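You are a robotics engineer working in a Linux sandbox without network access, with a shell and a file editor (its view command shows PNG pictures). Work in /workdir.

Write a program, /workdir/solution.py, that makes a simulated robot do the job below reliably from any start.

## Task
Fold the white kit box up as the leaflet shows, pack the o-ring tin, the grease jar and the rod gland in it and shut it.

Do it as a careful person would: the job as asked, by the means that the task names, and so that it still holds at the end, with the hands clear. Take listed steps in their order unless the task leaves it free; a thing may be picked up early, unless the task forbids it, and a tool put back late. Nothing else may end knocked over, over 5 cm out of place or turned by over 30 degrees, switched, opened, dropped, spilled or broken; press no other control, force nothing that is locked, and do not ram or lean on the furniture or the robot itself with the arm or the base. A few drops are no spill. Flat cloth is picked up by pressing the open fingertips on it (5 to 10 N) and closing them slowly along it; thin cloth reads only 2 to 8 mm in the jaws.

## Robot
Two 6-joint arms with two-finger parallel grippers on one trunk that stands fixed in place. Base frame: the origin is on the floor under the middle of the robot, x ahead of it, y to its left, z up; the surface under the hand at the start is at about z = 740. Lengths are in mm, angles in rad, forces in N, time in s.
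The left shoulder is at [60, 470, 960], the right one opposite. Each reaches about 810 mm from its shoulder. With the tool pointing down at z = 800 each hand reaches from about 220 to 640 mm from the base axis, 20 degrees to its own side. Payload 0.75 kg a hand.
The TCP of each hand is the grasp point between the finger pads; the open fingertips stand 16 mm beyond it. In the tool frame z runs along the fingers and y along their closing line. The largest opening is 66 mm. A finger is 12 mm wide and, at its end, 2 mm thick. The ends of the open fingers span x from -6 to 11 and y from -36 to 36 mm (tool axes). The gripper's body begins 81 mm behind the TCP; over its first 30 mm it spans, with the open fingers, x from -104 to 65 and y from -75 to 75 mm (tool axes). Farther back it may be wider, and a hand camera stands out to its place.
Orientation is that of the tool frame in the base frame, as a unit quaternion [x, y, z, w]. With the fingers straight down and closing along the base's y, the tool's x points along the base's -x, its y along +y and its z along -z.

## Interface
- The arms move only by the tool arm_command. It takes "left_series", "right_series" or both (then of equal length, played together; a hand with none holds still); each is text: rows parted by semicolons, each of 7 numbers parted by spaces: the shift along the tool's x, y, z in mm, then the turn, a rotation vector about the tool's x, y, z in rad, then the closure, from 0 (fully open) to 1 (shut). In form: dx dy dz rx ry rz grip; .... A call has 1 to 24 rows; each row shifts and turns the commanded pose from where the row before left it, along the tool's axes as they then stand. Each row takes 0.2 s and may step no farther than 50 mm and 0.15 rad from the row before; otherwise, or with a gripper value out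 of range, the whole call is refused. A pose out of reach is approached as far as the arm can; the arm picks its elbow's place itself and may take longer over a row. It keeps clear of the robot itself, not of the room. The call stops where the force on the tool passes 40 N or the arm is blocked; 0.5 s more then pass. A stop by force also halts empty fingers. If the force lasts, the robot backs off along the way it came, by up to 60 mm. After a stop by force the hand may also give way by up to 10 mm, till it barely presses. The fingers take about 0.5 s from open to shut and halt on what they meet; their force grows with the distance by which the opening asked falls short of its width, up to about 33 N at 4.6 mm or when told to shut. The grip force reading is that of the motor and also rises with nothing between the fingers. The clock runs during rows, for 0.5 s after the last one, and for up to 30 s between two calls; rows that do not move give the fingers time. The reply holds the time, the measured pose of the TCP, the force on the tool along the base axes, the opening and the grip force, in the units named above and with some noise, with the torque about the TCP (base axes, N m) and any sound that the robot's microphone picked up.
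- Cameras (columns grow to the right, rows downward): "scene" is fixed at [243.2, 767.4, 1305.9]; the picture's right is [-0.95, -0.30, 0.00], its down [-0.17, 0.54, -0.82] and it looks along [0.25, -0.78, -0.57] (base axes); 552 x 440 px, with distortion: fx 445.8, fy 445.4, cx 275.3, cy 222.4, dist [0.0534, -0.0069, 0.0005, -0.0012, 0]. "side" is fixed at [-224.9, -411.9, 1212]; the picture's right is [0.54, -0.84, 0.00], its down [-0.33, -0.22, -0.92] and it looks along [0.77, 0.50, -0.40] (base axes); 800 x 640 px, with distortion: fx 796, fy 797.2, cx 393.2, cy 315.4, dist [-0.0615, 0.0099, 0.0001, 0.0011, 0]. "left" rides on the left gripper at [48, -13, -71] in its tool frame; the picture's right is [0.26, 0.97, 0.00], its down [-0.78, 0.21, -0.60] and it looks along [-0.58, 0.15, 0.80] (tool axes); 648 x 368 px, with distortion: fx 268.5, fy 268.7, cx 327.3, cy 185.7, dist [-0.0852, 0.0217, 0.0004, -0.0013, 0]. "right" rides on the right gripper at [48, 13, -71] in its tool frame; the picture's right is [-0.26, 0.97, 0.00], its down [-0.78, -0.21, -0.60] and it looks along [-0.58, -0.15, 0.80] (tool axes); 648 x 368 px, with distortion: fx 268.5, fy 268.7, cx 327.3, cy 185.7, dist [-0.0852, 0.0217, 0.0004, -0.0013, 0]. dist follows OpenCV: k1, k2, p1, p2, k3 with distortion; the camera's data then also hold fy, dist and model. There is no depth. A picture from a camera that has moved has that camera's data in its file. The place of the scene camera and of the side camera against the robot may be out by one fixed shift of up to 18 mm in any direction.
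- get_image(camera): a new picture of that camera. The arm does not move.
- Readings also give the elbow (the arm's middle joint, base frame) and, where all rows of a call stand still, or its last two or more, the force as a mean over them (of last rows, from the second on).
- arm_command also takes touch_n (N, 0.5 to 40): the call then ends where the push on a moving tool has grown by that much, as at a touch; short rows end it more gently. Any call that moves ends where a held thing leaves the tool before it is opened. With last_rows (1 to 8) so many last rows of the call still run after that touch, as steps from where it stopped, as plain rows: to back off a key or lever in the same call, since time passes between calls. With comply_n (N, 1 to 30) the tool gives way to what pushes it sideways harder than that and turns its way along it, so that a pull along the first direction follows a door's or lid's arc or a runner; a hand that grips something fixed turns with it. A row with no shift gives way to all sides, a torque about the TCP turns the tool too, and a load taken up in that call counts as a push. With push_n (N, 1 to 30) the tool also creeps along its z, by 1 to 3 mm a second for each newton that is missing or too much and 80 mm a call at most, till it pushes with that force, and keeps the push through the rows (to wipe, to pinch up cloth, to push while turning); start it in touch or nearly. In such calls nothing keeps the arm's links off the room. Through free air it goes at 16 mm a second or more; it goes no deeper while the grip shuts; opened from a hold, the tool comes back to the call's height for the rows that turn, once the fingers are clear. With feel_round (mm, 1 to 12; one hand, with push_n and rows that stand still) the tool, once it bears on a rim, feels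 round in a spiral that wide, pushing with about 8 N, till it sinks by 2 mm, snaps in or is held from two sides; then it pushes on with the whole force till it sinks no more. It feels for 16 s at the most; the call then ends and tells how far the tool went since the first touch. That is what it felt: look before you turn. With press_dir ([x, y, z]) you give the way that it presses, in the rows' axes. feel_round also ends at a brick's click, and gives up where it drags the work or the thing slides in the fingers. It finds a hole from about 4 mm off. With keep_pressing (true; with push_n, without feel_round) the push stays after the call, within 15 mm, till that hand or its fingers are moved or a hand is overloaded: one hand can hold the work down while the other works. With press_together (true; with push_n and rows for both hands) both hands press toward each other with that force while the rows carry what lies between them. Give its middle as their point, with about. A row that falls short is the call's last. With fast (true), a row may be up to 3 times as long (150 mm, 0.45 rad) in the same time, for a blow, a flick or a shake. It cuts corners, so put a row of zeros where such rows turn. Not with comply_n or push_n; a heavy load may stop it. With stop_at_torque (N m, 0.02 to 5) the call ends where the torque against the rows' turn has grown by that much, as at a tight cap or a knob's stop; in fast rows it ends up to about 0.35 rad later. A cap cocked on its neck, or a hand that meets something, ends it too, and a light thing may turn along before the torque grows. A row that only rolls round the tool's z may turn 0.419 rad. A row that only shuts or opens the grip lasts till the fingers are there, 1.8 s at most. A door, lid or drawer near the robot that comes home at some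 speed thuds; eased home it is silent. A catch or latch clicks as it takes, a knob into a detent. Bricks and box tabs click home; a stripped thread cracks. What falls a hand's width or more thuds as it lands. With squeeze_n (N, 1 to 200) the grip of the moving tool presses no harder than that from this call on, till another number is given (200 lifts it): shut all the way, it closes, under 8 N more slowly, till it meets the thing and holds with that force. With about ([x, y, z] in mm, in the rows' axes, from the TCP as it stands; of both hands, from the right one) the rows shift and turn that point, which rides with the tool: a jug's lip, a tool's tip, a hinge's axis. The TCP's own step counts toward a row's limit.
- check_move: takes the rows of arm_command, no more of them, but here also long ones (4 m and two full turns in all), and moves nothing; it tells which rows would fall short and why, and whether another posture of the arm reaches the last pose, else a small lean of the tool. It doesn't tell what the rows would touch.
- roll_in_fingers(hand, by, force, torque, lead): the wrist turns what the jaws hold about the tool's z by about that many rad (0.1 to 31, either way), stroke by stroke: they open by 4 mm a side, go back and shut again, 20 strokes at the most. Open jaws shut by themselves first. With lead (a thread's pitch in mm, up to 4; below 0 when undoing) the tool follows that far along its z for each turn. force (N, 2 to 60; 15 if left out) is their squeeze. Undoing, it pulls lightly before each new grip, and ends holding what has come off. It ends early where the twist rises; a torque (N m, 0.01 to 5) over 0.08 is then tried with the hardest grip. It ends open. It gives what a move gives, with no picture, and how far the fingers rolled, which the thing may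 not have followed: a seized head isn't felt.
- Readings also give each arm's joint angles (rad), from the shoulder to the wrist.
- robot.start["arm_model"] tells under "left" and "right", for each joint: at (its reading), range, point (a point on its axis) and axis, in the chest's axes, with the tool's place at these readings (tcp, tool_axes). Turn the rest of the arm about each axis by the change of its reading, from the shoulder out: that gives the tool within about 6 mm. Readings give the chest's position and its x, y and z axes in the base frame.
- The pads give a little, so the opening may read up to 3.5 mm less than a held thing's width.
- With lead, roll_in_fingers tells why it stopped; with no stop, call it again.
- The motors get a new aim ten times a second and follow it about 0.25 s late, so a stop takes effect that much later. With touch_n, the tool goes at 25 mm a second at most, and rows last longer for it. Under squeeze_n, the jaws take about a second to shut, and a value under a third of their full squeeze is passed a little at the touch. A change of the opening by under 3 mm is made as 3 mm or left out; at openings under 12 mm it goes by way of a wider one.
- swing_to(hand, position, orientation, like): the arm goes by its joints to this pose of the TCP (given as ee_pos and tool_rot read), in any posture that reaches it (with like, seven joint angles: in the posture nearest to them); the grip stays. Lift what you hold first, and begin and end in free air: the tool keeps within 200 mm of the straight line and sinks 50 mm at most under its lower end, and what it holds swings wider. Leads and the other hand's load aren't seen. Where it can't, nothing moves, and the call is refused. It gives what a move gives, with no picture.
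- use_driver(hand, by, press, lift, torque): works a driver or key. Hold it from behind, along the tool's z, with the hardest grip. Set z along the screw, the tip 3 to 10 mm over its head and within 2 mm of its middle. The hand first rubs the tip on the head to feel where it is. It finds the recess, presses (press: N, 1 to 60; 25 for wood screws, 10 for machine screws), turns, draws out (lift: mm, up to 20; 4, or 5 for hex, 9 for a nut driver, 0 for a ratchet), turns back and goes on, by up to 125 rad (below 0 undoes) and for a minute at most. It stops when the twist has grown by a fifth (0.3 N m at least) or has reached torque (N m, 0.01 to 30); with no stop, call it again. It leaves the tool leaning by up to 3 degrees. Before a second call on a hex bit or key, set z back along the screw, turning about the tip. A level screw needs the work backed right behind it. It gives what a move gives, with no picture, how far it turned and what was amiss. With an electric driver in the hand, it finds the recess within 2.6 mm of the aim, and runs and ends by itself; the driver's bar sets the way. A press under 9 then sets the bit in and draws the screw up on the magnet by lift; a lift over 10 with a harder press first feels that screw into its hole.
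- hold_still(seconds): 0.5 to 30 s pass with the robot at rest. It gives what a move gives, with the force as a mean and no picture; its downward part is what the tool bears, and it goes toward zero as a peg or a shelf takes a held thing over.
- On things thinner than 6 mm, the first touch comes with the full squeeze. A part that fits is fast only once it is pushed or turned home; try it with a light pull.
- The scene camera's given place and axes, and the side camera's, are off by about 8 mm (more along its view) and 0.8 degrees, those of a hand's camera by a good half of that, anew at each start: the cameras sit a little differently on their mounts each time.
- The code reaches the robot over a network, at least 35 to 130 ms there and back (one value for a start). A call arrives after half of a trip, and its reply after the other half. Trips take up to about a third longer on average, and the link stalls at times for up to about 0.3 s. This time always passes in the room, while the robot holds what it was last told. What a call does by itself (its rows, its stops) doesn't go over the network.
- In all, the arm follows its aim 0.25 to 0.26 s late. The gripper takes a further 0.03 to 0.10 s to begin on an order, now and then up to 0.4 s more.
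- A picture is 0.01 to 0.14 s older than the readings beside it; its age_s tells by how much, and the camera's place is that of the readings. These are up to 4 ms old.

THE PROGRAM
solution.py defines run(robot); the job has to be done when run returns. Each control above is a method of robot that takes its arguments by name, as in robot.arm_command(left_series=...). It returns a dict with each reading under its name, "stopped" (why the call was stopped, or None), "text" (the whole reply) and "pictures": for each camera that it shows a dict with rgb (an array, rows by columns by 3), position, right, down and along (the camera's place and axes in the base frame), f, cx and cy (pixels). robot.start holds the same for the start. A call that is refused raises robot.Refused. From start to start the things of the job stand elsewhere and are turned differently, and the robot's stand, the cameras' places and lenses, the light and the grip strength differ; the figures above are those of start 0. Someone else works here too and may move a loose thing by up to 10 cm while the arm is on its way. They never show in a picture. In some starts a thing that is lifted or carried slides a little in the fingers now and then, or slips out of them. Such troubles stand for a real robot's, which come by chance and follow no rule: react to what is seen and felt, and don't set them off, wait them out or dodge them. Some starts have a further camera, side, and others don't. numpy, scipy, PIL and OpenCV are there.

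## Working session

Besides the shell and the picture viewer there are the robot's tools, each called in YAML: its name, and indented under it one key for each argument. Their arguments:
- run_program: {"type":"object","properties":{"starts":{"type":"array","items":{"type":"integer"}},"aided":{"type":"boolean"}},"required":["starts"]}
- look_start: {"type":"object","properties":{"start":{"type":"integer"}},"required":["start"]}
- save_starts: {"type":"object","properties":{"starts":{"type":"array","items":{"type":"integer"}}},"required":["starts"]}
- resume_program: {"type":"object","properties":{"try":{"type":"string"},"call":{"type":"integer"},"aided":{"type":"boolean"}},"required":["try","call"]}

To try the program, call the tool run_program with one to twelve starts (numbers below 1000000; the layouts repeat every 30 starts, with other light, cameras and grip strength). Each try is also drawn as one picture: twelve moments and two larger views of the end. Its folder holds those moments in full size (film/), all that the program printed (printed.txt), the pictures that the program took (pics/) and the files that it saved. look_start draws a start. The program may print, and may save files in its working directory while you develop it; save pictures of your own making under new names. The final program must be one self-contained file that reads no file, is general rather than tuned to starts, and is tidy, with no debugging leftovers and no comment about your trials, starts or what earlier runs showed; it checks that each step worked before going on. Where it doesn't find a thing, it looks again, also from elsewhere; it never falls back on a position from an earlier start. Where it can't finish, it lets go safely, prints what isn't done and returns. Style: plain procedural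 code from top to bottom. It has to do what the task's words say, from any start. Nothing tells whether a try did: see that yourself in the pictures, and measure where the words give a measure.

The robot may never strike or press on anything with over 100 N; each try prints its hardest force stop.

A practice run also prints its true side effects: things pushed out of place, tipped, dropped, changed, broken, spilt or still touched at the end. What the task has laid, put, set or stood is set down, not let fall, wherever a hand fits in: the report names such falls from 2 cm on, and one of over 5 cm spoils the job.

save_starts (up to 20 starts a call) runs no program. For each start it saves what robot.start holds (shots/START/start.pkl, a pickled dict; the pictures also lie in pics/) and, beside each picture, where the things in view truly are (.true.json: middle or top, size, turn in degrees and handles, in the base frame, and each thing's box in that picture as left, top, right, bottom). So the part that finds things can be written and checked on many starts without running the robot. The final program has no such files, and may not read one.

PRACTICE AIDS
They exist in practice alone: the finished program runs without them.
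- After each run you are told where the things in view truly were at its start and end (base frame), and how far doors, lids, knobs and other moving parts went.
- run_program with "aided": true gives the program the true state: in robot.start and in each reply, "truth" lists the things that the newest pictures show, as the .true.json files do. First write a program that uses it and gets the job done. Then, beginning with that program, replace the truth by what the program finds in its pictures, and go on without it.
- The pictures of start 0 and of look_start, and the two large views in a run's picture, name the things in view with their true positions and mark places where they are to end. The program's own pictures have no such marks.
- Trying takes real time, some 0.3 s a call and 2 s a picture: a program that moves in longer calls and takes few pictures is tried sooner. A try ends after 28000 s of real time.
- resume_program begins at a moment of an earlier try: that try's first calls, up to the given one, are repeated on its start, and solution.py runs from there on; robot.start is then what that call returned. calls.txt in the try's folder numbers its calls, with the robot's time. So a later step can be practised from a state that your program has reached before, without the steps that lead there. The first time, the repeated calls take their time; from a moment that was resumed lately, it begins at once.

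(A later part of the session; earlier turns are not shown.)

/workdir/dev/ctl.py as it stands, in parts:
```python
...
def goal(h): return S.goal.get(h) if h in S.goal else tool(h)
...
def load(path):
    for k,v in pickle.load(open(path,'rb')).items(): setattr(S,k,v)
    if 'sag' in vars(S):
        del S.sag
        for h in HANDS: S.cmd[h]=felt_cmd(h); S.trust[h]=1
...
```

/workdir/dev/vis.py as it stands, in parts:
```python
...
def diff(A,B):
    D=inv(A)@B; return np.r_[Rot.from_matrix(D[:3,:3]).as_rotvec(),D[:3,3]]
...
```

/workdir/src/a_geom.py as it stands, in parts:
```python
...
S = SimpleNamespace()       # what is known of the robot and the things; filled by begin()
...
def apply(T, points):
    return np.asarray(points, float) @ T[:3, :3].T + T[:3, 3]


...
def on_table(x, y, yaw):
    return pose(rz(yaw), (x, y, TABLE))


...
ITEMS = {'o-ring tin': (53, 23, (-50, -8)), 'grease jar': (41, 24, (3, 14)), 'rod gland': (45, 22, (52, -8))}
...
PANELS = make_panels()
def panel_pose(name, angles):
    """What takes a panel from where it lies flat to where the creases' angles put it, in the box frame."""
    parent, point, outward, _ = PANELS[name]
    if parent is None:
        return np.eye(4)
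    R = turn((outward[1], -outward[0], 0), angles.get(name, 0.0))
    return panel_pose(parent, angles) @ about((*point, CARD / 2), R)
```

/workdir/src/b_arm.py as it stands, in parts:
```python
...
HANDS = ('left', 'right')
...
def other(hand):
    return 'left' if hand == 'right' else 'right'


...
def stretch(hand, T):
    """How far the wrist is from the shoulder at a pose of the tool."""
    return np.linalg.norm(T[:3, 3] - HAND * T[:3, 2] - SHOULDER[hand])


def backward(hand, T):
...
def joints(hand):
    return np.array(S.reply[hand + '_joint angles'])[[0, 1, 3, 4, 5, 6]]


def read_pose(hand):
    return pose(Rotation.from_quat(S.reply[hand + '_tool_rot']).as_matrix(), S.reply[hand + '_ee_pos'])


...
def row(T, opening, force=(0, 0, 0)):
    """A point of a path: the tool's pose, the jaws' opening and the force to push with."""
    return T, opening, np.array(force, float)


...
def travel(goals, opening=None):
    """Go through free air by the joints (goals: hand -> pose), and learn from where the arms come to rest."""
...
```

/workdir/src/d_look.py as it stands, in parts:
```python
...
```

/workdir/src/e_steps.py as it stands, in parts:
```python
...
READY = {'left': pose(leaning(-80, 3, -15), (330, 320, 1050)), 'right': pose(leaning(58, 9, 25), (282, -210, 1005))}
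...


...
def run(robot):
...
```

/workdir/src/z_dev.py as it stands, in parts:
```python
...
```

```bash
    """Loosen the jaws and draw the hands back out of whatever they were doing."""
    for _ in range(3):
        try:
            busy = [hand for hand in HANDS if np.linalg.norm(S.goal[hand][:3, 3] - READY[hand][:3, 3]) > 20]
            for hand in busy:
                jaws(hand, min(OPEN, S.reply[hand + '_opening'] + 14), squeeze_n=200)
                move(hand, [backed(S.goal[hand], 55)], 12)
            if busy:
                withdraw(*busy)
            return
        except Failed as reason:
            print('drawing back: %s' % reason)


def come_down(hand, T, opening):
    travel({hand: raised(T, max(20, TABLE + 120 - T[2, 3]))}, opening)
    glance(hand)
    move(hand, [T], 20)


def smooth(keys, step=6):
    """Rows that lead through key rows in small steps."""
    path = [keys[0]]
    for (A, opening_a, force_a), (B, opening_b, force_b) in zip(keys, keys[1:]):
        poses = line(A, B, step, 0.08)
        for T, u in zip(poses, np.arange(1, len(poses) + 1) / len(poses)):
            path.append(row(T, opening_a + (opening_b - opening_a) * u, force_a + (force_b - force_a) * u))
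    return path


def from_box(path):
    return [row(S.box @ T, opening, S.box[:3, :3] @ force) for T, opening, force in path]


def here(hand):
    return row(inverse(S.box) @ S.goal[hand], S.opening[hand])


def work(hand, path, brace=0.0, yielding=False):
    """Follow rows given in the box frame. With brace, the hand that holds the box down leans against the push."""
    paths = {hand: from_box(path)}
    if brace:
        helper = other(hand)
        S.drift[helper] = np.zeros(6)
        paths[helper] = [row(S.goal[helper], 0, -S.pressure * UP - brace * force * (1, 1, 0)) for _, _, force in paths[hand]]
    play(paths, yielding)


def tip_at(R, point):
    return pose(R, np.asarray(point, float) - R @ TIP)


def on_card(R, x, y):
    """The pose at which the shut fingertips touch flat card with their lowest corner."""
    return tip_at(R, (x, y, CARD + abs(R[2, 0]) * TIP_WIDTH / 2 + abs(R[2, 1]) * 2.1))


def hold_down(hand, T, force):
    """Press the shut fingertips on the card at a pose in the box frame."""
    T = S.box @ T
    come_down(hand, raised(T, 10), 0)
    play({hand: [row(raised(T, z), 0) for z in (6, 3, 0)] + [row(T, 0, -force * k * UP) for k in (0.2, 0.5, 1, 1)]})
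    S.pressure, S.anchor = force, apply(tool(hand), TIP)


def follow(hand):
    """The box goes where the fingertips that hold it down have gone."""
    tip = apply(tool(hand), TIP)
    S.box, S.anchor = shift(*(tip - S.anchor)[:2]) @ S.box, tip


def pinch(hand, what, least, most):
    if not least <= jaws(hand, 0) <= most:
        raise Failed('the jaws missed the %s' % what)


def lies_at(place, within=8):
    off = between(on_table(*place), S.box)
    return np.linalg.norm(off[3:]) < within and abs(off[2]) < within / 200


# ---------------------------------------------------------------- sliding the blank

def places_toward(place):
    a, b = box_state(), np.array([np.radians(place[2]), *place[:2]])
    count = int(max(np.linalg.norm(b[1:] - a[1:]) / 10, abs(b[0] - a[0]) * 25)) + 3
    return [box_at(state) for state in np.linspace(a, b, count)]


def dragging_poses(hand, places):
    """Poses of a fingertip that rides on the blank through places, at a spot that the arm reaches well."""
    choices = []
    for x in (0, -55, 55):
        for y in ((-115, -60, -170) if hand == 'right' else (200, 150, 260)):
            points = [apply(B, (x, y, 0)) for B in places]
            for tilt in range(0, 45, 5):
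                poses = [raised(on_card(leaning(heading(hand, p), tilt), *p[:2]), TABLE) for p in points]
                reach = max(stretch(hand, T) for T in poses)
                cramped = max(0, 290 - min(p[0] for p in points)) + max(0, max(p[0] for p in points) - 520)
                choices.append((len(choices) / 4 + tilt + max(0, reach - 500) + 3 * cramped, poses))
    return min(choices, key=lambda choice: choice[0])[1]


def slide_blank(place):
    places, paths = places_toward(place), {}
    for hand in ('right', 'left'):
        poses = dragging_poses(hand, places)
        way = poses[-1][:3, 3] - poses[0][:3, 3]
        force = -8 * UP + 3 * way / (np.linalg.norm(way) + 2)
        hold_down(hand, inverse(S.box) @ poses[0], 8)
        paths[hand] = [row(T, 0, force) for T in poses + poses[-1:]] + [row(poses[-1], 0, -6 * UP)]
    play(paths)
    S.box = places[-1]
    withdraw(*HANDS)


# ---------------------------------------------------------------- the side walls

def hinge(point, outward, ahead, tilt, skew):
    """A crease of the floor, and how the open hand stands astride it: tilted along it toward ahead."""
    outward, ahead = np.array([*outward, 0.0]), np.array([*ahead, 0.0])
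    return SimpleNamespace(point=np.array([*point, 0.0]), outward=outward, ahead=ahead, tilt=tilt, skew=skew,
                           outer=np.sign(np.cross(UP, ahead) @ outward))


def astride(crease, lean):
    """Tool axes astride a crease, leaning outward so that the outer finger is the lower."""
    return (rz(crease.skew * crease.outer) @ turn(np.cross(UP, crease.outward), lean)
            @ turn(np.cross(crease.ahead, UP), crease.tilt) @ pointing(-UP, np.cross(UP, crease.ahead)))


def outer_corner(crease, R, opening):
    """From the TCP to the lower corner of the outer fingertip."""
    corners = [R @ (TIP + (x, crease.outer * opening / 2, 0)) for x in (-TIP_WIDTH / 2, TIP_WIDTH / 2)]
    return min(corners, key=lambda corner: corner[2])


def outer_tip(crease, r, z, lean, push=0.0, lift=0.0, opening=OPEN):
    """A row with the outer fingertip r out from the crease and z up, pushing inward and lifting."""
    R = astride(crease, lean)
    T = pose(R, crease.point + r * crease.outward + z * UP - outer_corner(crease, R, opening))
    return row(T, opening, lift * UP - push * crease.outward)


def lift_edge(hand, crease):
    """Catch the cut edge of a flat side with a fingertip and lever it up, so that it stays off the table."""
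    lean = 8
    come_down(hand, S.box @ outer_tip(crease, WALL + 9, 12, lean)[0], OPEN)
    path = [outer_tip(crease, WALL + 9, z, lean, 0, -down) for z, down in ((8, 0), (4, 0), (1, 0), (0, 0), (0, 2), (0, 4))]
    path += [outer_tip(crease, WALL + gap, 0, lean, 3, -4) for gap in (7, 4, 2, 0)]
    work(hand, path + [outer_tip(crease, WALL, 0, lean, push, -3) for push in (6, 8, 8)], 0.3)
    T = inverse(S.box) @ tool(hand)
    tip = T[:3, 3] + outer_corner(crease, T[:3, :3], OPEN) - crease.point
    radius = tip @ crease.outward
    if abs(radius - WALL) > 7:
        raise Failed('the fingertip missed the edge')

    def swung(angle, push, lift):
        c, s = polar(angle)
        return outer_tip(crease, radius * c, tip[2] + radius * s, lean, push * c + lift * s, lift * c - push * s)

    path = [swung(0, 8, -2), swung(0, 8, 0)]
    work(hand, path + [swung(a, 8, 2.5 * min(1, a / 15)) for a in (0.3, 1, 2.5, 5, *np.linspace(9, 48, 8))], 0.3)
    wait(2)
    work(hand, smooth([swung(48, 4, 0), outer_tip(crease, radius + 10, radius * 0.6, lean),
                       outer_tip(crease, radius + 10, 12, 12)], 10), 0.3)


def fold_over(hand, crease, angle, weight):
    """Push a side up from its angle and far past upright, so that it springs back to upright."""
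    def over(a, lean, push, lift):
        r, z = 0.76 * WALL * polar(a)
        return outer_tip(crease, r, z + CARD, lean, push, lift, 30)

    if angle < 40:
        keys = [outer_tip(crease, WALL + 10, 12, 12), outer_tip(crease, WALL + 6, 2.5, 12),
                outer_tip(crease, WALL * 0.88, 2.5, 12), outer_tip(crease, WALL * 0.75, WALL * 0.3, 12, 2),
                outer_tip(crease, WALL * 0.4, WALL * 0.5, 12, 3, 0, 48)]
    else:
        r = WALL * polar(angle)[0]
        keys = [outer_tip(crease, r + 24, WALL * 0.6, 12), outer_tip(crease, r * 0.5 + 6, WALL * 0.6, 12, 2, 0, 48)]
    if S.goal[hand][2, 3] > TABLE + 100:
        come_down(hand, S.box @ keys[0][0], OPEN)
    follow(other(hand))
    keys += [over(a, 12 + (a - 90) * 0.2, *(polar(a)[::-1] * a / 33)) for a in (90, 104, 118, 132)]
    work(hand, smooth(keys), 0.5)
    follow(other(hand))
    path = [over(132 + 18 * u, 21, 0, -4 - weight * u) for u in np.linspace(0, 1, 7)]
    work(hand, path, 0.5)
    wait(4)
    keys = [outer_tip(crease, r, z, lean, opening=opening) for r, z, lean, opening in
            ((-WALL * 0.4, WALL * 0.65, 18, 30), (0, WALL * 0.8, 15, 30), (18, WALL * 0.8, 10, 40), (18, WALL + 25, 5, 40))]
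    work(hand, smooth(path[-1:] + keys, 12), 0.3)


def raise_side(s):
    if s < 0:
        hand, crease, weight = 'right', hinge((-SIDE_X, -20), (-1, 0), (0, 1), 20, 4), 12
        hold_down('left', on_card(ry(-10) @ rx(-36) @ rz(115) @ DOWN, 35, 10), 16)
    else:
        hand, crease, weight = 'left', hinge((SIDE_X, 40), (1, 0), (0, -1), 38, 4), 10
        hold_down('right', on_card(ry(-11) @ rx(34) @ rz(17) @ DOWN, -35, 10), 16)
    angle = S.angles[side(s)]
    expect(side(s), 88, ear(s, 1), ear(s, -1))
    if angle < 9:
        lift_edge(hand, crease)
    fold_over(hand, crease, angle, weight)
    withdraw(hand, other(hand))


# ---------------------------------------------------------------- the ears

def edge_grip(name, angles, point, toward, flip):
    """The pose (box frame) that takes a panel by its faces at a point, the fingers pointing along it."""
    R = pointing(np.array([*toward, 0.0]), flip * UP)
    return panel_pose(name, angles) @ pose(R, (*point, CARD / 2) - R[:, 0] * TIP[0])


def ear_grip(s, e, angle, radius, depth):
    angles = {side(s): min(S.angles[side(s)], 90), ear(s, e): angle}
    return edge_grip(ear(s, e), angles, (s * (147.5 - depth), e * (83.3 + radius)), (-s, 0), -e)


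def take_from_above(hand, T, opening, what, least=0.8, most=5):
    T = S.box @ T
    come_down(hand, raised(T, 42), opening)
    move(hand, [T], 12)
    pinch(hand, what, least, most)


def turn_ear(s, e):
    hand, helper = ('left', 'right') if e > 0 else ('right', 'left')
    y = -170 if e > 0 else 200
    hold_down(helper, on_card(S.box[:3, :3].T @ leaning(heading(helper, apply(S.box, (0, y, 0))), 10), 0, y), 12)
    angle = S.angles[ear(s, e)]
    take_from_above(hand, ear_grip(s, e, angle, 45, 4), 50, 'ear')
    expect(ear(s, e), 89)
    work(hand, [row(ear_grip(s, e, a, 45, 4), 0) for a in np.linspace(angle, 157, int((157 - angle) / 8) + 2)])
    wait(4)
    work(hand, [row(ear_grip(s, e, a, 45, 4), 0) for a in np.linspace(157, 90, 9)])
    jaws(hand, 26)
    withdraw(hand, helper)


# ---------------------------------------------------------------- the front wall

FRONT = hinge((0, -END_Y), (0, -1), (1, 0), 12, 0)
FRONT_PANELS = ('front wall', 'wall top', 'inner wall')


def hold_floor():
    hold_down('left', on_card(rx(-30) @ pointing(-UP, np.array([0.0, 1.0, 0.0])), 0, 40), 14)


def tip_tray():
    """Tip the tray forward by an ear: that bends the front wall's crease, and the wall then stays off the table."""
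    grip = ear_grip(-1, -1, S.angles[ear(-1, -1)] - 3, 34, 16)
    take_from_above('right', grip, 36, 'ear')
    expect('front wall', 16)
    path = [about((0, -END_Y, CARD / 2), rx(a)) @ grip for a in np.linspace(0, 40, 12)]
    work('right', [row(T, 0, -2 * UP) for T in path])
    wait(1)
    work('right', [row(T, 0) for T in path[::-1]])
    jaws('right', 33)
    withdraw('right')


def stand_front_wall():
    """Slip a finger under the front wall and push it upright; it springs back half way."""
    crease = hinge((0, -END_Y), (0, -1), (1, 0), 12, 4)
    keys = [outer_tip(crease, *key) for key in ((122, 12, 12), (116, 6, 15), (98, 6, 20), (90, 28, 20), (68, 45, 20, 1),
                                                (30, 45, 12, 2), (0, 45, 6, 3))]
    hold_floor()
    come_down('right', S.box @ keys[0][0], OPEN)
    expect('front wall', 47)
    work('right', smooth(keys, 8), 0.3)
    wait(1)
    keys = keys[-1:] + [outer_tip(crease, *key) for key in ((45, 45, 12), (80, 75, 12), (80, 125, 12), (160, 125, 20))]
    work('right', smooth(keys, 15), 0.3)
    withdraw('right', 'left')


def break_wall_top():
    """Take the inner wall by its faces and bend the crease at the top of the front wall."""
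    def holding(wall, top, distance=37, opening=0, push=0.0):
        R = astride(FRONT, 90 - wall - top)
        r, z = 52.9 * polar(wall) + distance * polar(wall + top)
        T = pose(R, FRONT.point + r * FRONT.outward + (z + CARD / 2) * UP - R[:, 0] * TIP[0])
        return row(T, opening, -push * (polar(wall)[0] * FRONT.outward + polar(wall)[1] * UP))

    wall, top = S.angles['front wall'], S.angles['wall top']
    hold_floor()
    travel({'right': S.box @ holding(wall, top, 100)[0]}, 46)
    move('right', [S.box @ holding(wall, top)[0]])
    pinch('right', 'inner wall', 0.8, 5)
    expect('front wall', 37)
    expect('wall top', 48, 'inner wall')
    path = [holding(wall + (70 - wall) * u, top, push=12 * u) for u in (0.25, 0.5, 0.75, 1)]
    path += [holding(70, top + (42 - top) * u, push=12) for u in np.linspace(0, 1, 8)]
    work('right', path + [holding(70 - 45 * u, 42 + 55 * u, push=12 - 9 * u) for u in np.linspace(0, 1, 9)], 0.3)
    wait(3)
    work('right', [holding(25 + 18 * u, 97 - 47 * u) for u in np.linspace(0, 1, 6)])
    jaws('right', 40)
    move('right', [S.box @ holding(43, 50, 97)[0]])
    withdraw('right', 'left')


def inner_tip(r, z, lean, opening, push=0.0, down=0.0):
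    """A row with the inner fingertip r out from the front crease and z up."""
    R = astride(FRONT, lean)
    T = pose(R, FRONT.point + r * FRONT.outward + z * UP - R @ (TIP - (0, FRONT.outer * opening / 2, 0)))
    return row(T, opening, -down * UP - push * FRONT.outward)


def roll_inner_wall():
    """The inner finger rolls the inner wall over the ears while the outer one stands the front wall up."""
    hold_floor()
    travel({'right': S.box @ inner_tip(70, 120, 20, OPEN)[0]}, OPEN)
    move('right', [S.box @ inner_tip(70, 78, 20, OPEN)[0]], 20)
    follow('left')
    for name in FRONT_PANELS:
        expect(name, 90)
    keys = [inner_tip(*key) for key in ((70, 78, 20, OPEN), (20, 78, 20, OPEN, 1), (-15, 72, 20, OPEN, 2, 1),
                                        (-38, 60, 22, 64, 1, 2))]
    work('right', smooth(keys), 0.3)
    keys = keys[-1:] + [inner_tip(*key) for key in ((-43, 50, 20, 57, 0, 3), (-41, 36, 12, 49, 0, 4))]
    work('right', smooth(keys, 3), 0.3)
    keys = keys[-1:] + [inner_tip(*key) for key in ((-33, 24, 5, 38, 0, 4), (-30, 14, 0, 33, 0, 2), (-31, 5, 0, 34, 0, 3))]
    work('right', smooth(keys, 3) + keys[-1:] * 2, yielding=True)
    checkpoint('low')
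    S.latched = seat_tabs()
    jaws('right', 30, squeeze_n=200)
    withdraw('right', 'left')


def seat_tabs():
    """Pinch the two walls together while rising, which lifts the tabs over the floor; then push them into the slots."""
    def straddling(z, opening, y=WALL_Y, down=0.0):
        return row(tip_at(astride(FRONT, 0), (0, y, z)), opening, -down * UP)

    S.clicks = 0
    for _ in range(3):
        for opening, z in ((26, 5), (21, 8), (17, 11), (13, 13), (9, 13)):
            work('right', [straddling(z, S.opening['right'], WALL_Y + (opening - 9) / 2)] * 2, yielding=True)
            jaws('right', opening)
            note('seat', opening, S.reply['right_opening'], S.reply['right_grip_force'])
        jaws('right', 0, 5, squeeze_n=8)
        note('seat shut', S.reply['right_opening'], S.reply['right_grip_force'])
        work('right', [straddling(z, 0, down=down) for z, down in ((11, 2), (9, 4), (7, 6), (6, 8), (6, 8))], yielding=True)
        jaws('right', 0, squeeze_n=200)
        note('seat down', S.reply['right_opening'], S.reply['right_grip_force'], S.clicks)
        if S.clicks:
            return True
        jaws('right', 33)
        work('right', [straddling(5, 33, WALL_Y + 11)] * 3, yielding=True)
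    return False


def fold_front_wall():
    wall, top = S.angles['front wall'], S.angles['wall top']
    if top > 30:
        roll_inner_wall()
    elif wall > 33:
        break_wall_top()
    elif wall > 9:
        stand_front_wall()
    else:
        tip_tray()


# ---------------------------------------------------------------- the back wall, the wings and the flap

def wall_grip(x, tilt):
    return tip_at(ry(-tilt) @ DOWN, (x, WALL_Y, 18))


def take_front_wall(hand, x, tilt):
    take_from_above(hand, wall_grip(x, tilt), 40, 'front wall', 5, 13)


def leave_front_wall(hand):
    jaws(hand, 33)
    withdraw(hand)


def carry_box(place):
    take_front_wall('right', 0, 12)
    target = on_table(*place) @ wall_grip(0, 12)
    move('right', [raised(S.goal['right'], 3), raised(target, 3), target], 12, 1)
    S.box = on_table(*place)
    leave_front_wall('right')


def raise_back_wall():
    """Tip the tray onto its back while the lid lies on the table; the back wall then stays well up."""
    take_front_wall('left', -15, 8)
    expect('back wall', 33, 'lid')
    path = [about((0, END_Y, CARD / 2), rx(-a)) @ wall_grip(-15, 8) for a in np.linspace(0, 92, 24)]
    work('left', [row(T, 0, -2 * UP) for T in path])
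    wait(3)
    work('left', [row(T, 0) for T in path[::-1]])
    leave_front_wall('left')


def lid_panel_grip(name, angle):
    angles = {**S.angles, name: angle}
    if name == 'lid flap':
        return edge_grip(name, angles, (0, 333), polar(-80), -1)
    s = 1 if name == wing(1) else -1
    return edge_grip(name, angles, (s * 129.5, 274), polar(-90 - s * np.interp(angle, (105, 140), (4, 26))), s)


def bend(name, farthest, rest):
    """Take a wing or the flap by its faces and bend it so far that it springs back to rest."""
    angle = S.angles[name]
    T = S.box @ lid_panel_grip(name, angle)
    travel({'left': pose(leaning(-90, 35), (390, 350, 1000))}, 46)
    travel({'left': backed(T, 60)})
    move('left', [T], 12)
    pinch('left', name, 0.8, 5)
    expect(name, rest)
    work('left', [row(lid_panel_grip(name, a), 0) for a in np.linspace(angle, farthest, int((farthest - angle) / 6) + 3)])
    wait(4)
    work('left', [row(lid_panel_grip(name, a), 0) for a in np.linspace(farthest, rest, 10)])
    jaws('left', 26)
    move('left', [backed(S.goal['left'], 70)], 20)


# name: how far it is bent, where it comes to rest, the least angle that will do
LID_BENDS = {wing(1): (168, 91, 85), wing(-1): (168, 91, 85), 'lid flap': (124, 70, 60)}


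def unbent():
    return [name for name, (_, _, least) in LID_BENDS.items() if S.angles[name] < least]


def bend_wings_and_flap():
    take_front_wall('right', 0, 12)
    for name in unbent():
        bend(name, *LID_BENDS[name][:2])
    travel({'left': pose(leaning(-90, 35), (390, 350, 1000))})
    travel({'left': READY['left']}, OPEN)
    leave_front_wall('right')


# ---------------------------------------------------------------- the tin, the jar and the gland

def item_grip(point, direction, tilt):
    """The right hand's pose round an item that stands on point (x, y, z), the fingertips just clear of the ground."""
    R = leaning(direction, tilt)
    return pose(R, np.asarray(point, float) + 11 * UP - R @ (TIP[0], 0, 9))


def best_grip(name):
    """Direction and tilt: as upright as the reach allows, with the fingers clear of the other items."""
    point, choices = S.items[name], []
    for swing in (0, 20, -20, 40, -40, 60, -60, 80, -80):
        direction = heading('right', point) + swing
        fingers = [point[:2] + r * polar(direction + 90) for r in (-42, 42)]
        room = min(np.linalg.norm(f - p[:2]) - ITEMS[n][0] / 2 for f in fingers for n, p in S.items.items() if n != name)
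        for tilt in range(8, 45, 4):
            reach = stretch('right', item_grip(point, direction, tilt))
            choices.append((abs(swing) / 20 + tilt / 2 + max(0, 20 - room) + max(0, reach - 570), direction, tilt))
    return min(choices)[1:]


def pick_up(name):
    """Take an item in the right hand and lift it a little; gives the hand's tilt."""
    for _ in range(4):
        point = S.items[name]
        direction, tilt = best_grip(name)
        travel({'right': raised(item_grip(point, direction, tilt), 90)}, OPEN)
        find_item_below(name)
        if np.linalg.norm(S.items[name] - point) < 15:
            break
    T = item_grip(S.items[name], direction, tilt)
    move('right', [raised(T, 50), T], 12)
    if abs(jaws('right', 0, 5) - ITEMS[name][0] + 1.5) > 5:
        raise Failed('the jaws missed the %s' % name)
    return tilt


def put_down(name, point, direction, tilt, height):
    """Carry the held item at a height above the table and set it on a point."""
    T = item_grip(point, direction, tilt)
    move('right', [raised(S.goal['right'], height)])
    travel({'right': raised(T, height - (point[2] - TABLE))})
    if S.reply['right_opening'] < ITEMS[name][0] - 8:
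        raise Failed('the %s slipped out' % name)
    move('right', [raised(T, 10)])
    move('right', [raised(T, -1)], 4, 1)
    jaws('right', min(OPEN, ITEMS[name][0] + 11))
    S.items[name] = np.array(point, float)
    move('right', [raised(T, 75)])


def too_far(point):
    return stretch('right', item_grip(point, heading('right', point), 8)) > 570


def in_the_way(name):
    point, margin = S.items[name], ITEMS[name][0] / 2 + 10
    swept = [apply(inverse(B), point) for B in places_toward(NEAR_SIDE_PLACE)]
    return point[1] > -205 - margin or any(abs(p[0]) < 150 + margin and p[1] > -202 - margin for p in swept)


def parking_place(name, tilt):
    """A bare spot on the table beside the work where the hand, at its tilt, can set an item down."""
    choices = []
    for x in range(320, 600, 15):
        for y in range(-262, -400, -15):
            point = np.array([x, y, TABLE])
            room = min(np.linalg.norm(point - p) for n, p in S.items.items() if n != name)
            wrist = np.degrees(backward('right', item_grip(point, heading('right', point), tilt))[3:5])
            cramped = 30 - (wrist[1] if abs(wrist[0]) < 90 else -wrist[1])
            cost = np.linalg.norm(point - S.items[name]) / 30 + max(0, 95 - room) + 2 * max(0, cramped)
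            choices.append((cost + 100 * too_far(point + (15, 0, 0)) + 100 * (1 - bare_table(name, point)), x, y))
    return np.array([*min(choices)[1:], TABLE])


def park(name):
    point = parking_place(name, best_grip(name)[1])
    tilt = pick_up(name)
    put_down(name, point, heading('right', point), tilt, 36)


def in_box(name):
    x, y, _ = apply(inverse(S.box), S.items[name])
    return abs(x) < 85 and abs(y) < 75


def pack(name):
    if too_far(S.items[name]):
        park(name)
    else:
        tilt = pick_up(name)
        put_down(name, apply(S.box, (*ITEMS[name][2], CARD)), np.degrees(box_state()[0]), tilt, 75)
    withdraw('right')


# ---------------------------------------------------------------- shutting

def on_lid(wall, lid, lean, gap=1.0, down=0.0):
    """A row with the left hand's shut fingertips on the lid's outer face."""
    point = apply(panel_pose('lid', {'back wall': wall, 'lid': lid}), (0, 272, -gap))
    return row(tip_at(rx(-lean) @ rz(-90) @ DOWN, point), 0, -down * UP)


def lowering(start, end, rows, weight=0.0):
    return [on_lid(90, start + (end - start) * u, 45 - (start + (end - start) * u) / 5, down=weight * u)
            for u in np.linspace(0, 1, rows)]


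FACING_FRONT = rx(46) @ rz(-90) @ DOWN


def before_front(y, z):
    """The right hand's pose with both open fingertips toward the front wall."""
    return S.box @ tip_at(FACING_FRONT, (0, y, z))


def on_flap(lid, flap):
    point = apply(panel_pose('lid flap', {'back wall': 90, 'lid': lid, 'lid flap': flap}), (0, 331, 0))
    return row(tip_at(FACING_FRONT, point - FACING_FRONT[:, 0] * TIP_WIDTH / 2), OPEN)


def shut_lid():
    """The left hand swings the lid over while the right one backs the box, then steers the flap in behind the wall."""
    wall, lid = S.angles['back wall'] - 2, S.angles['lid']
    stop = before_front(-89, 36)
    travel({'right': raised(backed(stop, 40), 40)}, OPEN)
    move('right', [backed(stop, 15), stop], 10)
    start = S.box @ on_lid(wall - 7, lid, 74 - lid / 2, 3)[0]
    travel({'left': pose(leaning(-90, 35), (390, 380, 1000))}, 0)
    travel({'left': backed(start, 55)})
    move('left', [start])
    for name in ('back wall', 'lid', 'lid flap', wing(1), wing(-1)):
        expect(name, 90)
    path = [on_lid(wall + (90 - wall) * u, lid, (72 - lid / 2) * (1 - u) + (45 - lid / 5) * u, 3) for u in np.linspace(0, 1, 14)]
    work('left', path + lowering(lid, 62, 14))
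    checkpoint('over')
    move('right', [before_front(-122, 42), before_front(-122, 92)], 10)
    work('left', lowering(62, 68, 4))
    work('right', [on_flap(68, a) for a in np.linspace(55, 125, 13)])
    play({'left': from_box(lowering(68, 77, 6)),
          'right': from_box([on_flap(a, 125 - 1.5 * (a - 68)) for a in np.linspace(68, 77, 6)])})
    move('right', [shift(*S.box[:3, :3] @ (0, -35, 3)) @ S.goal['right'], before_front(-100, 40)], 6)
    work('left', lowering(77, 84, 5, 3))
    lag = tool('left')[2, 3] - S.goal['left'][2, 3]
    note('lag', lag)
    if lag > 9:
        raise Failed('the lid does not go down')
    work('left', lowering(84, 91, 5, 7))
    wait(3)
    move('left', [raised(S.goal['left'], 25)], 5)
    move('right', [backed(S.goal['right'], 30)])
    withdraw('left', 'right')


# ---------------------------------------------------------------- the job

def begin(robot):
    S.robot, S.reply, S.clicks, S.latched = robot, robot.start, 0, False
    S.errors, S.box, S.items = np.zeros(24), None, {}
    S.doubt = np.diag(np.r_[np.tile([0.03, 0.015, 0.02, 0.06, 0.035, 0.04, 0.01, 0.01, 0.005, 6, 6, 6], 2), 0, 0, 0] ** 2)
    S.angles, S.unsure = {name: 0.0 for name in PANELS}, set()
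    S.drift, S.command, S.goal, S.trust, S.opening, S.mount = {}, {}, {}, {}, {}, {}
    for hand in HANDS:
        start_afresh(hand)
        S.command[hand], S.trust[hand], S.opening[hand] = pose(DOWN, S.command[hand][:3, 3]), 2, OPEN


def clear_the_way():
    def blocking():
        return [name for name in ITEMS if in_the_way(name) or too_far(S.items[name])]

    def park_next():
        park(min(blocking(), key=lambda name: S.items[name][1]))
        withdraw('right')
        find_items()

    find_items()
    until(lambda: not blocking(), park_next, 'making room for the blank', 7)


def fold_tray():
    for s, place in ((-1, NEAR_SIDE_PLACE), (1, TRAY_PLACE)):
        until(lambda: lies_at(place, 12), lambda: slide_blank(place), 'sliding the blank into reach')
        if s < 0:
            calibrate(FINE_VIEWS)
            checkpoint('fine')
        until(lambda: S.angles[side(s)] > 84, lambda: raise_side(s), 'folding up the ' + side(s), 5)
    checkpoint('sides')
    for s, e in ((-1, 1), (1, 1), (1, -1), (-1, -1)):
        until(lambda: S.angles[ear(s, e)] > 78, lambda: turn_ear(s, e), 'turning in the ' + ear(s, e))
    checkpoint('ears')
    until(lambda: S.latched, fold_front_wall, 'rolling the front wall', 9)
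    checkpoint('front')


def fold_lid():
    until(lambda: lies_at(LID_PLACE, 12), lambda: carry_box(LID_PLACE), 'moving the box into reach')
    until(lambda: S.angles['back wall'] > 26, raise_back_wall, 'folding up the back wall')
    checkpoint('back')
    until(lambda: not unbent(), bend_wings_and_flap, 'folding in the wings and the flap')
    checkpoint('lid')


def pack_and_shut():
    until(lambda: lies_at(PACKING_PLACE, 12), lambda: carry_box(PACKING_PLACE), 'moving the box to the items')
    for name in ITEMS:
        def pack_and_check():
            find_items()
            pack(name)
            find_items()
        until(lambda: in_box(name), pack_and_check, 'packing the ' + name, 5)
    checkpoint('packed')
    until(lambda: S.angles['back wall'] > 82 and S.angles['lid'] > 85, shut_lid, 'shutting the lid')


def run(robot):
    begin(robot)
    try:
        survey()
        checkpoint('coarse')
        clear_the_way()
        fold_tray()
        fold_lid()
        pack_and_shut()
        print('The box is folded, packed and shut.')
    except (Failed, GiveUp) as reason:
        let_go()
        print('Not done: %s, and the steps after it.' % reason)
E
cat > src/d_look.py <<'E'


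# Views of the blank for calibration: a place over it (box frame), then the tool's swing, tilt and roll.
COARSE_VIEWS = [((-60, 0, 220), 0, 0, 0), ((-40, -40, 120), 0, 10, 45), ((0, 0, 130), 0, 30, -45)]
FINE_VIEWS = [((-40, -40, 120), 0, 10, 45), ((0, 0, 110), 0, 40, 110), ((-20, 0, 150), 0, 10, 0), ((0, 30, 110), 0, 35, -110),
              ((-110, 0, 110), 40, 30, 0), ((-90, 100, 130), -20, -10, -30)]


def calibrate(views):
    S.doubt[24:], S.doubt[:, 24:] = 0, 0
    S.doubt[24:, 24:] = np.diag(box_doubt()) ** 2
    for hand, s in (('left', 1), ('right', -1)):
        for (x, y, z), swing, tilt, roll in views:
            point = apply(S.box, (x, y * s if y > 50 else y, z))
            point[0] = np.clip(point[0], 300, 480)
            R = leaning(heading(hand, point) + s * swing, tilt, s * roll)
            while stretch(hand, pose(R, point)) > 560:
                point += 5 * unit((SHOULDER[hand] - point) * (1, 1, 0))
            travel({hand: pose(R, point)}, OPEN)
            learn_from_blank(hand)
        withdraw(hand)
        learn_from_blank(hand)


def expect(name, angle, *stirred):
    S.angles[name] = angle
    S.unsure.update((name, *stirred))
E
cat > src/z_dev.py <<'E'


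# ================================================================ development hooks (not in the final program)
import pickle, time, traceback
np.set_printoptions(precision=1, suppress=True, linewidth=220)
D = SimpleNamespace(out=None, calls=0, log=[], truth={}, fresh=set(), data=[])
def note(*a): print('#%d' % D.calls, *a, file=D.out, flush=True)
def short(n): return ''.join(w[0] for w in n.split())
def take_truth(r):
    for t in r.get('truth') or []:
        n = t['name'].replace('white kit box ', ''); D.truth[n] = t; D.fresh.add(n)
def true_box():
    b = D.truth['white kit box']; return on_table(*b['centre'][:2], b['yaw'])
def state(): return {k: v for k, v in vars(S).items() if k not in ('robot', 'reply')}
class Spy:
    def __init__(s, robot): s.r = robot; s.start = robot.start; s.Refused = robot.Refused
    def arm_command(s, **k):
        r = s.r.arm_command(**k); D.calls += 1
        D.data.append({a: v for a, v in r.items() if a not in ('pictures', 'truth', 'text')})
        extra = [l for l in r['text'].split('\n') if not l.startswith(('left_', 'right_', 'time_s', 'chest', 'left joints', 'right joints', 'truth', 'stops so far'))]
        if extra: note('>>', extra)
        return r
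    def hold_still(s, **k): D.calls += 1; return s.r.hold_still(**k)
    def get_image(s, camera):
        r = s.r.get_image(camera=camera); D.calls += 1; take_truth(r); p = dict(r['pictures'][camera])
        p['rgb'] = cv2.imencode('.png', p['rgb'])[1]
        D.log.append(dict(call=D.calls, tag=[f.name for f in traceback.extract_stack()[-6:-1]], cam=camera, pic=p, truth=r.get('truth'), S=pickle.dumps(state()),
                          reply={k: v for k, v in S.reply.items() if k not in ('pictures', 'truth', 'arm_model')}))
        return r
_play = play
def play(paths, yielding=False):
    who = [f.name for f in traceback.extract_stack()[-4:-1] if f.name not in ('work', 'until', '<lambda>')]
    try: _play(paths, yielding)
    finally:
        for h in paths:
            T, G, B = tool(h), S.goal[h], S.box if S.box is not None else np.eye(4)
            note('   ', '/'.join(who), h[0], 't=%.0f' % S.reply['time_s'], 'at', apply(inverse(B), T[:3, 3]), 'err', B[:3, :3].T @ (T[:3, 3] - G[:3, 3]), 'F', S.reply[h + '_wrist_force'], 'op', S.reply[h + '_opening'], 'd %d' % stretch(h, G))
def checkpoint(name): pickle.dump((state(), D.truth, D.calls), open(name + '.pkl', 'wb')); note('* saved', name)
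def restore(path):
    st, D.truth, D.calls = pickle.load(open(path, 'rb')); vars(S).update(st)
def report(tag=''):
    b = D.truth.get('white kit box')
    if b: note('* truth', tag, b['centre'], b['yaw'], b['tilt'], ' '.join('%s=%.0f' % (short(n), D.truth[n]['now']) for n in PANELS if n in D.fresh and abs(D.truth[n].get('now', 0)) > 1.5),
               ' '.join('%s(%.0f,%.0f,%.0f|%s)' % (n[0], *D.truth[n]['centre'], D.truth[n].get('tilt')) for n in ITEMS if n in D.fresh))
    D.fresh = set()
_print = print
def print(*a, **k):
    _print(*a, **k)
    if 'file' not in k: note('* print', *a)
def wrap(main):
    def run(robot):
        D.out = open('log.txt', 'w'); take_truth(robot.start); t0 = time.time()
        try: main(Spy(robot))
        except BaseException: note('* crash', traceback.format_exc()); raise
        finally:
            note('* end', 'sim %.0f real %.0f' % (S.reply['time_s'], time.time() - t0), time.ctime(t0))
            pickle.dump(D.log, open('log.pkl', 'wb')); pickle.dump(D.data, open('data.pkl', 'wb'))
    return run
E
cat > src/y_truth.py <<'E'


def box_doubt(): return [.005, .4, .4]
def snapshots(cams):
    for c in cams:
        if c in HANDS or c in D.cams: take_picture(c)
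def look():
    snapshots(('left', 'right', 'scene')); S.box = true_box()
    for n in PANELS:
        if n in D.fresh and n != 'floor': S.angles[n] = D.truth[n]['now']
    S.unsure = set(); report('look')
def glance(hand):
    take_picture(hand); off = between(S.box, true_box())
    if np.linalg.norm(off[3:]) > 12: report('moved'); raise Failed('the box has been moved')
def items_from_truth():
    for n in ITEMS: S.items[n] = np.array([*D.truth[n]['centre'][:2], D.truth[n]['foot_top_z'][0]])
def find_items():
    travel({'right': pose(leaning(20, -8, 10), (360, -240, 1030))}, OPEN); snapshots(('right',)); travel({'right': READY['right']}); snapshots(('right',)); items_from_truth(); report('items')
def find_item_below(name): take_picture('right'); items_from_truth(); report('below')
def bare_table(name, point): return float(point[1] > -290 and point[0] > 330 and point[0] < 575)
def survey():
    D.cams = list(S.robot.start['pictures'])
    for h in HANDS: S.mount[h], q = fit_mount(h, S.robot.start['pictures'][h]); note('mount', h, q)
    travel(READY); snapshots(('left', 'right', 'scene', 'side')); S.box = true_box(); report('start')
    calibrate(COARSE_VIEWS); look()
E
cat > b.sh <<'E'
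#!/bin/bash
cd /workdir; cat src/a_geom.py src/b_arm.py src/c_see.py src/d_look.py src/e_steps.py src/z_dev.py "$@" > solution.py; echo "run = wrap(run)" >> solution.py; python3 -m py_compile solution.py
E
./b.sh src/y_truth.py; wc solution.py; python3 -c "
import pickle;d=pickle.load(open('shots/26/start.pkl','rb'));print([j['range'] for j in d['arm_model']['left']['joints']] if 'joints' in d['arm_model']['left'] else d['arm_model']['left'])
import json;print([t for t in json.load(open('shots/26/pics/000_scene.true.json')) if 'kit' not in str(t)][:4])"
```

```text
 1387  8120 59607 solution.py
{'at': [0.96377, 0.56985, 0.0, 0.98943, 0.00017, 1.59785, 0.96168], 'range': [[-3.05433, 3.05433], [-1.81514, 1.22173], [0.0, 0.0], [0.03491, 3.10669], [-3.05433, 3.05433], [-1.8326, 2.19911], [-3.05433, 3.05433]], 'point': [[60.0, 470.0, -48.0], [60.0, 470.0, 0.0], [60.0, 470.0, 0.0], [180.9, 295.9, 220.5], [295.0, 131.6, 222.8], [352.0, 49.5, 223.9], [351.1, 50.8, 119.2]], 'axis': [[0.0, 0.0, -1.0], [0.8214, 0.5704, 0.0], [0.0, 0.0, 0.0], [0.8214, 0.5704, 0.0], [-0.5703, 0.8213, -0.0115], [0.8214, 0.5704, -0.0002], [0.009, -0.0127, 0.9999]], 'slides': [False, False, False, False, False, False, False], 'tcp': [350.3, 52.0, 24.2], 'tool_axes': [[-1.0, 0.0014, 0.0083], [0.0015, 0.9999, 0.0127], [-0.0082, 0.0127, -0.9999]]}
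['time_s', 'things']
```

```bash
cd /workdir; cat > dev/mock.py <<'E'
import sys,pickle,json,glob,traceback
from scipy.spatial import cKDTree, ConvexHull
for f in sorted(glob.glob('/workdir/src/[a-e]_*.py')): exec(open(f).read())
np.set_printoptions(precision=0,suppress=True,linewidth=200)
BODY=[((-32,32),(-75,75),(-92,-81)),((-108,-55),(-25,25),(-138,-92)),((-60,-25),(-18,18),(-135,-110)),((28,65),(-22,22),(-92,-66)),((-28,28),(-32,32),(-225,-92))]
def corners(b): return np.array([[x,y,z] for x in b[0] for y in b[1] for z in b[2]],float)
def fingerhull(s): return np.array([(x,s*yy,z) for x,yy,z in[(-2.1,0,16),(7.7,0,16),(7.7,2,16),(-2.1,2,16),(-27,6,-50),(23,6,-50),(23,28,-50),(-27,28,-50),(-22,5,-81),(20,5,-81),(20,28,-81),(-22,28,-81)]])
def surf(V,st):
    out=[]
    for t in ConvexHull(V).simplices:
        a,b,c=V[t]; n=int(max(np.linalg.norm(a-b),np.linalg.norm(a-c),np.linalg.norm(c-b))/st)+1
        out+=[a+(b-a)*i/n+(c-a)*j/n for i in range(n+1) for j in range(n+1-i)]
    P=np.array(out); return P[np.unique(np.round(P/st),axis=0,return_index=True)[1]]
BP=np.vstack([surf(corners(b),14) for b in BODY]); FP={s:surf(fingerhull(s),10) for s in(1,-1)}
def handpts(T,op): return apply(T,np.vstack([BP]+[FP[s]+[0,s*op/2,0] for s in(1,-1)]))
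GR={}
for n,(_,_,_,P) in PANELS.items():
    G=np.stack(np.meshgrid(np.arange(P[:,0].min(),P[:,0].max()+.1,6),np.arange(P[:,1].min(),P[:,1].max()+.1,6)),-1).reshape(-1,2)
    G=G[[cv2.pointPolygonTest(P.astype(np.float32),tuple(map(float,g)),False)>=0 for g in G]]; GR[n]=np.c_[G,np.full(len(G),1.35)]
def boxpts(): return np.vstack([apply(S.box@panel_pose(n,S.angles),G) for n,G in GR.items()])
def plate(P): return np.linalg.norm(np.maximum(np.c_[P[:,0]-180,np.maximum(P[:,2]-833,783-P[:,2])],0),axis=1).min()
def leaflet(P): return ((600+(P[:,2]-740)*0.6-P[:,0])*0.86).min()
class Mock:
    t=0
    def reply(s):
        r={'stopped':None,'text':'click','time_s':s.t}
        for h in HANDS:
            T=S.goal[h]; q=backward(h,T); r[h+'_joint angles']=np.insert(q,2,0); r[h+'_ee_pos']=T[:3,3]; r[h+'_tool_rot']=Rotation.from_matrix(T[:3,:3]).as_quat(); r[h+'_opening']=66; r[h+'_grip_force']=0
        return r
    def arm_command(s,**k):
        for a,v in k.items():
            if a.endswith('series'):
                R=np.array([[float(x) for x in r.split()] for r in v.split(';')]); assert len(R)<=24 and np.linalg.norm(R[:,:3],axis=1).max()<=50 and np.linalg.norm(R[:,3:6],axis=1).max()<=.15 and R[:,6].min()>=0 and R[:,6].max()<=1,R; n=len(R)
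        s.t+=.2*n+.6; return s.reply()
    def hold_still(s,seconds): s.t+=seconds; return s.reply()
def note(*a): pass
def checkpoint(n): pass
def look(): pass
def glance(h): pass
def find_items(): pass
def find_item_below(n): pass
def learn_from_blank(h): pass
def box_doubt(): return [1,1,1]
def bare_table(name, point): return float(point[1] > -290 and point[0] > 330 and point[0] < 575)
def pinch(*a): jaws(a[0],0)
_jaws=jaws
def jaws(h,op,*a,**k):
    _jaws(h,op,*a,**k); f=sys._getframe(1).f_locals; return ITEMS[f['name']][0] if 'name' in f else op
def survey():
    travel(READY); calibrate(COARSE_VIEWS)
_play=play; STAT={}
def play(paths,yielding=False):
    who=[f.name for f in traceback.extract_stack()[:-1] if f.name not in('work','until','<lambda>','run','<module>')]; tr=who[-1]=='travel'; who='/'.join(who[1:] or who)
    KB=cKDTree(boxpts()) if tr else None
    for h,p in paths.items():
        o=other(h); po=paths.get(o,[row(S.goal[o],S.opening[o])]); m={}; Q=np.degrees([backward(h,S.goal[h])]+[backward(h,T) for T,_,_ in p])
        m['d']=580-max(stretch(h,T) for T,_,_ in p); m['q5']=min(Q[:,4].min()-12,124-Q[:,4].max()); m['q46']=170-abs(Q[:,[3,5]]).max(); m['jump']=20-abs(np.diff(Q,axis=0)).max(); m['q2']=min(68-Q[:,1].max(),Q[:,1].min()+100)
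        for i in list(range(0,len(p),2))+[len(p)-1]:
            P=handpts(*p[i][:2]); up=lambda k,v:m.__setitem__(k,min(m.get(k,1e9),v))
            up('plate',plate(P)-15); up('leaf',leaflet(P)-15); up('hand',cKDTree(handpts(*po[min(i,len(po)-1)][:2])).query(P[::2],distance_upper_bound=80)[0].min()-25)
            if tr: up('box',KB.query(P,distance_upper_bound=60)[0].min()-15)
            if not any(w in who for w in('pick_up','put_down')):
                for n,c in S.items.items():
                    if not in_box(n): up('item',np.hypot(np.maximum(np.linalg.norm(P[:,:2]-c[:2],axis=1)-ITEMS[n][0]/2,0),np.maximum(P[:,2]-764,0)).min()-8)
        for k,v in m.items():
            if v<0: STAT.setdefault((who,h[0],k),{})[CUR]=min(v,STAT.get((who,h[0],k),{}).get(CUR,0))
    _play(paths,yielding)
_park=park
def park(n):
    a=S.items[n].copy(); t=best_grip(n); _park(n); print('   park',n,a[:2],S.items[n][:2],np.round(t))
_begin=begin
def begin(r):
    _begin(r); S.box=on_table(*TR['white kit box']['centre'][:2],TR['white kit box']['yaw']); S.items={n:np.array([*TR[n]['centre'][:2],740.]) for n in ITEMS}
for CUR in [int(a) for a in sys.argv[1:]] or range(30):
    TR={t['name']:t for f in glob.glob(f'/workdir/shots/{CUR}/pics/*.true.json') for t in json.load(open(f))['things']}
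    r=Mock(); r.start=pickle.load(open(f'/workdir/shots/{CUR}/start.pkl','rb'))
    if any(n not in TR for n in ITEMS): print(CUR,'missing'); continue
    print(CUR); run(r); print('   t',r.t)
for k,v in STAT.items(): print(*k,{a:round(b) for a,b in v.items()} if len(v)<8 else (len(v),round(min(v.values()))))
E
time python3 dev/mock.py 26 5
```

```text
26
   park o-ring tin [ 306. -241.] [ 485. -277.] [43.  8.]
   park rod gland [ 406. -210.] [ 380. -262.] [37.  8.]
   park grease jar [ 536. -163.] [ 560. -262.] [33.  8.]Traceback (most recent call last):
  File "/workdir/dev/mock.py", line 78, in <module>
    print(CUR); run(r); print('   t',r.t)
                ~~~^^^
  File "<string>", line 701, in run
  File "<string>", line 671, in fold_tray
  File "<string>", line 18, in until
  File "<string>", line 396, in fold_front_wall
  File "<string>", line 366, in roll_inner_wall
  File "/workdir/dev/mock.py", line 48, in jaws
    _jaws(h,op,*a,**k); f=sys._getframe(1).f_locals; return ITEMS[f['name']][0] if 'name' in f else op
                                                            ~~~~~^^^^^^^^^^^
KeyError: 'inner wall'

real	0m2.228s
user	0m2.386s
sys	0m0.040s
```

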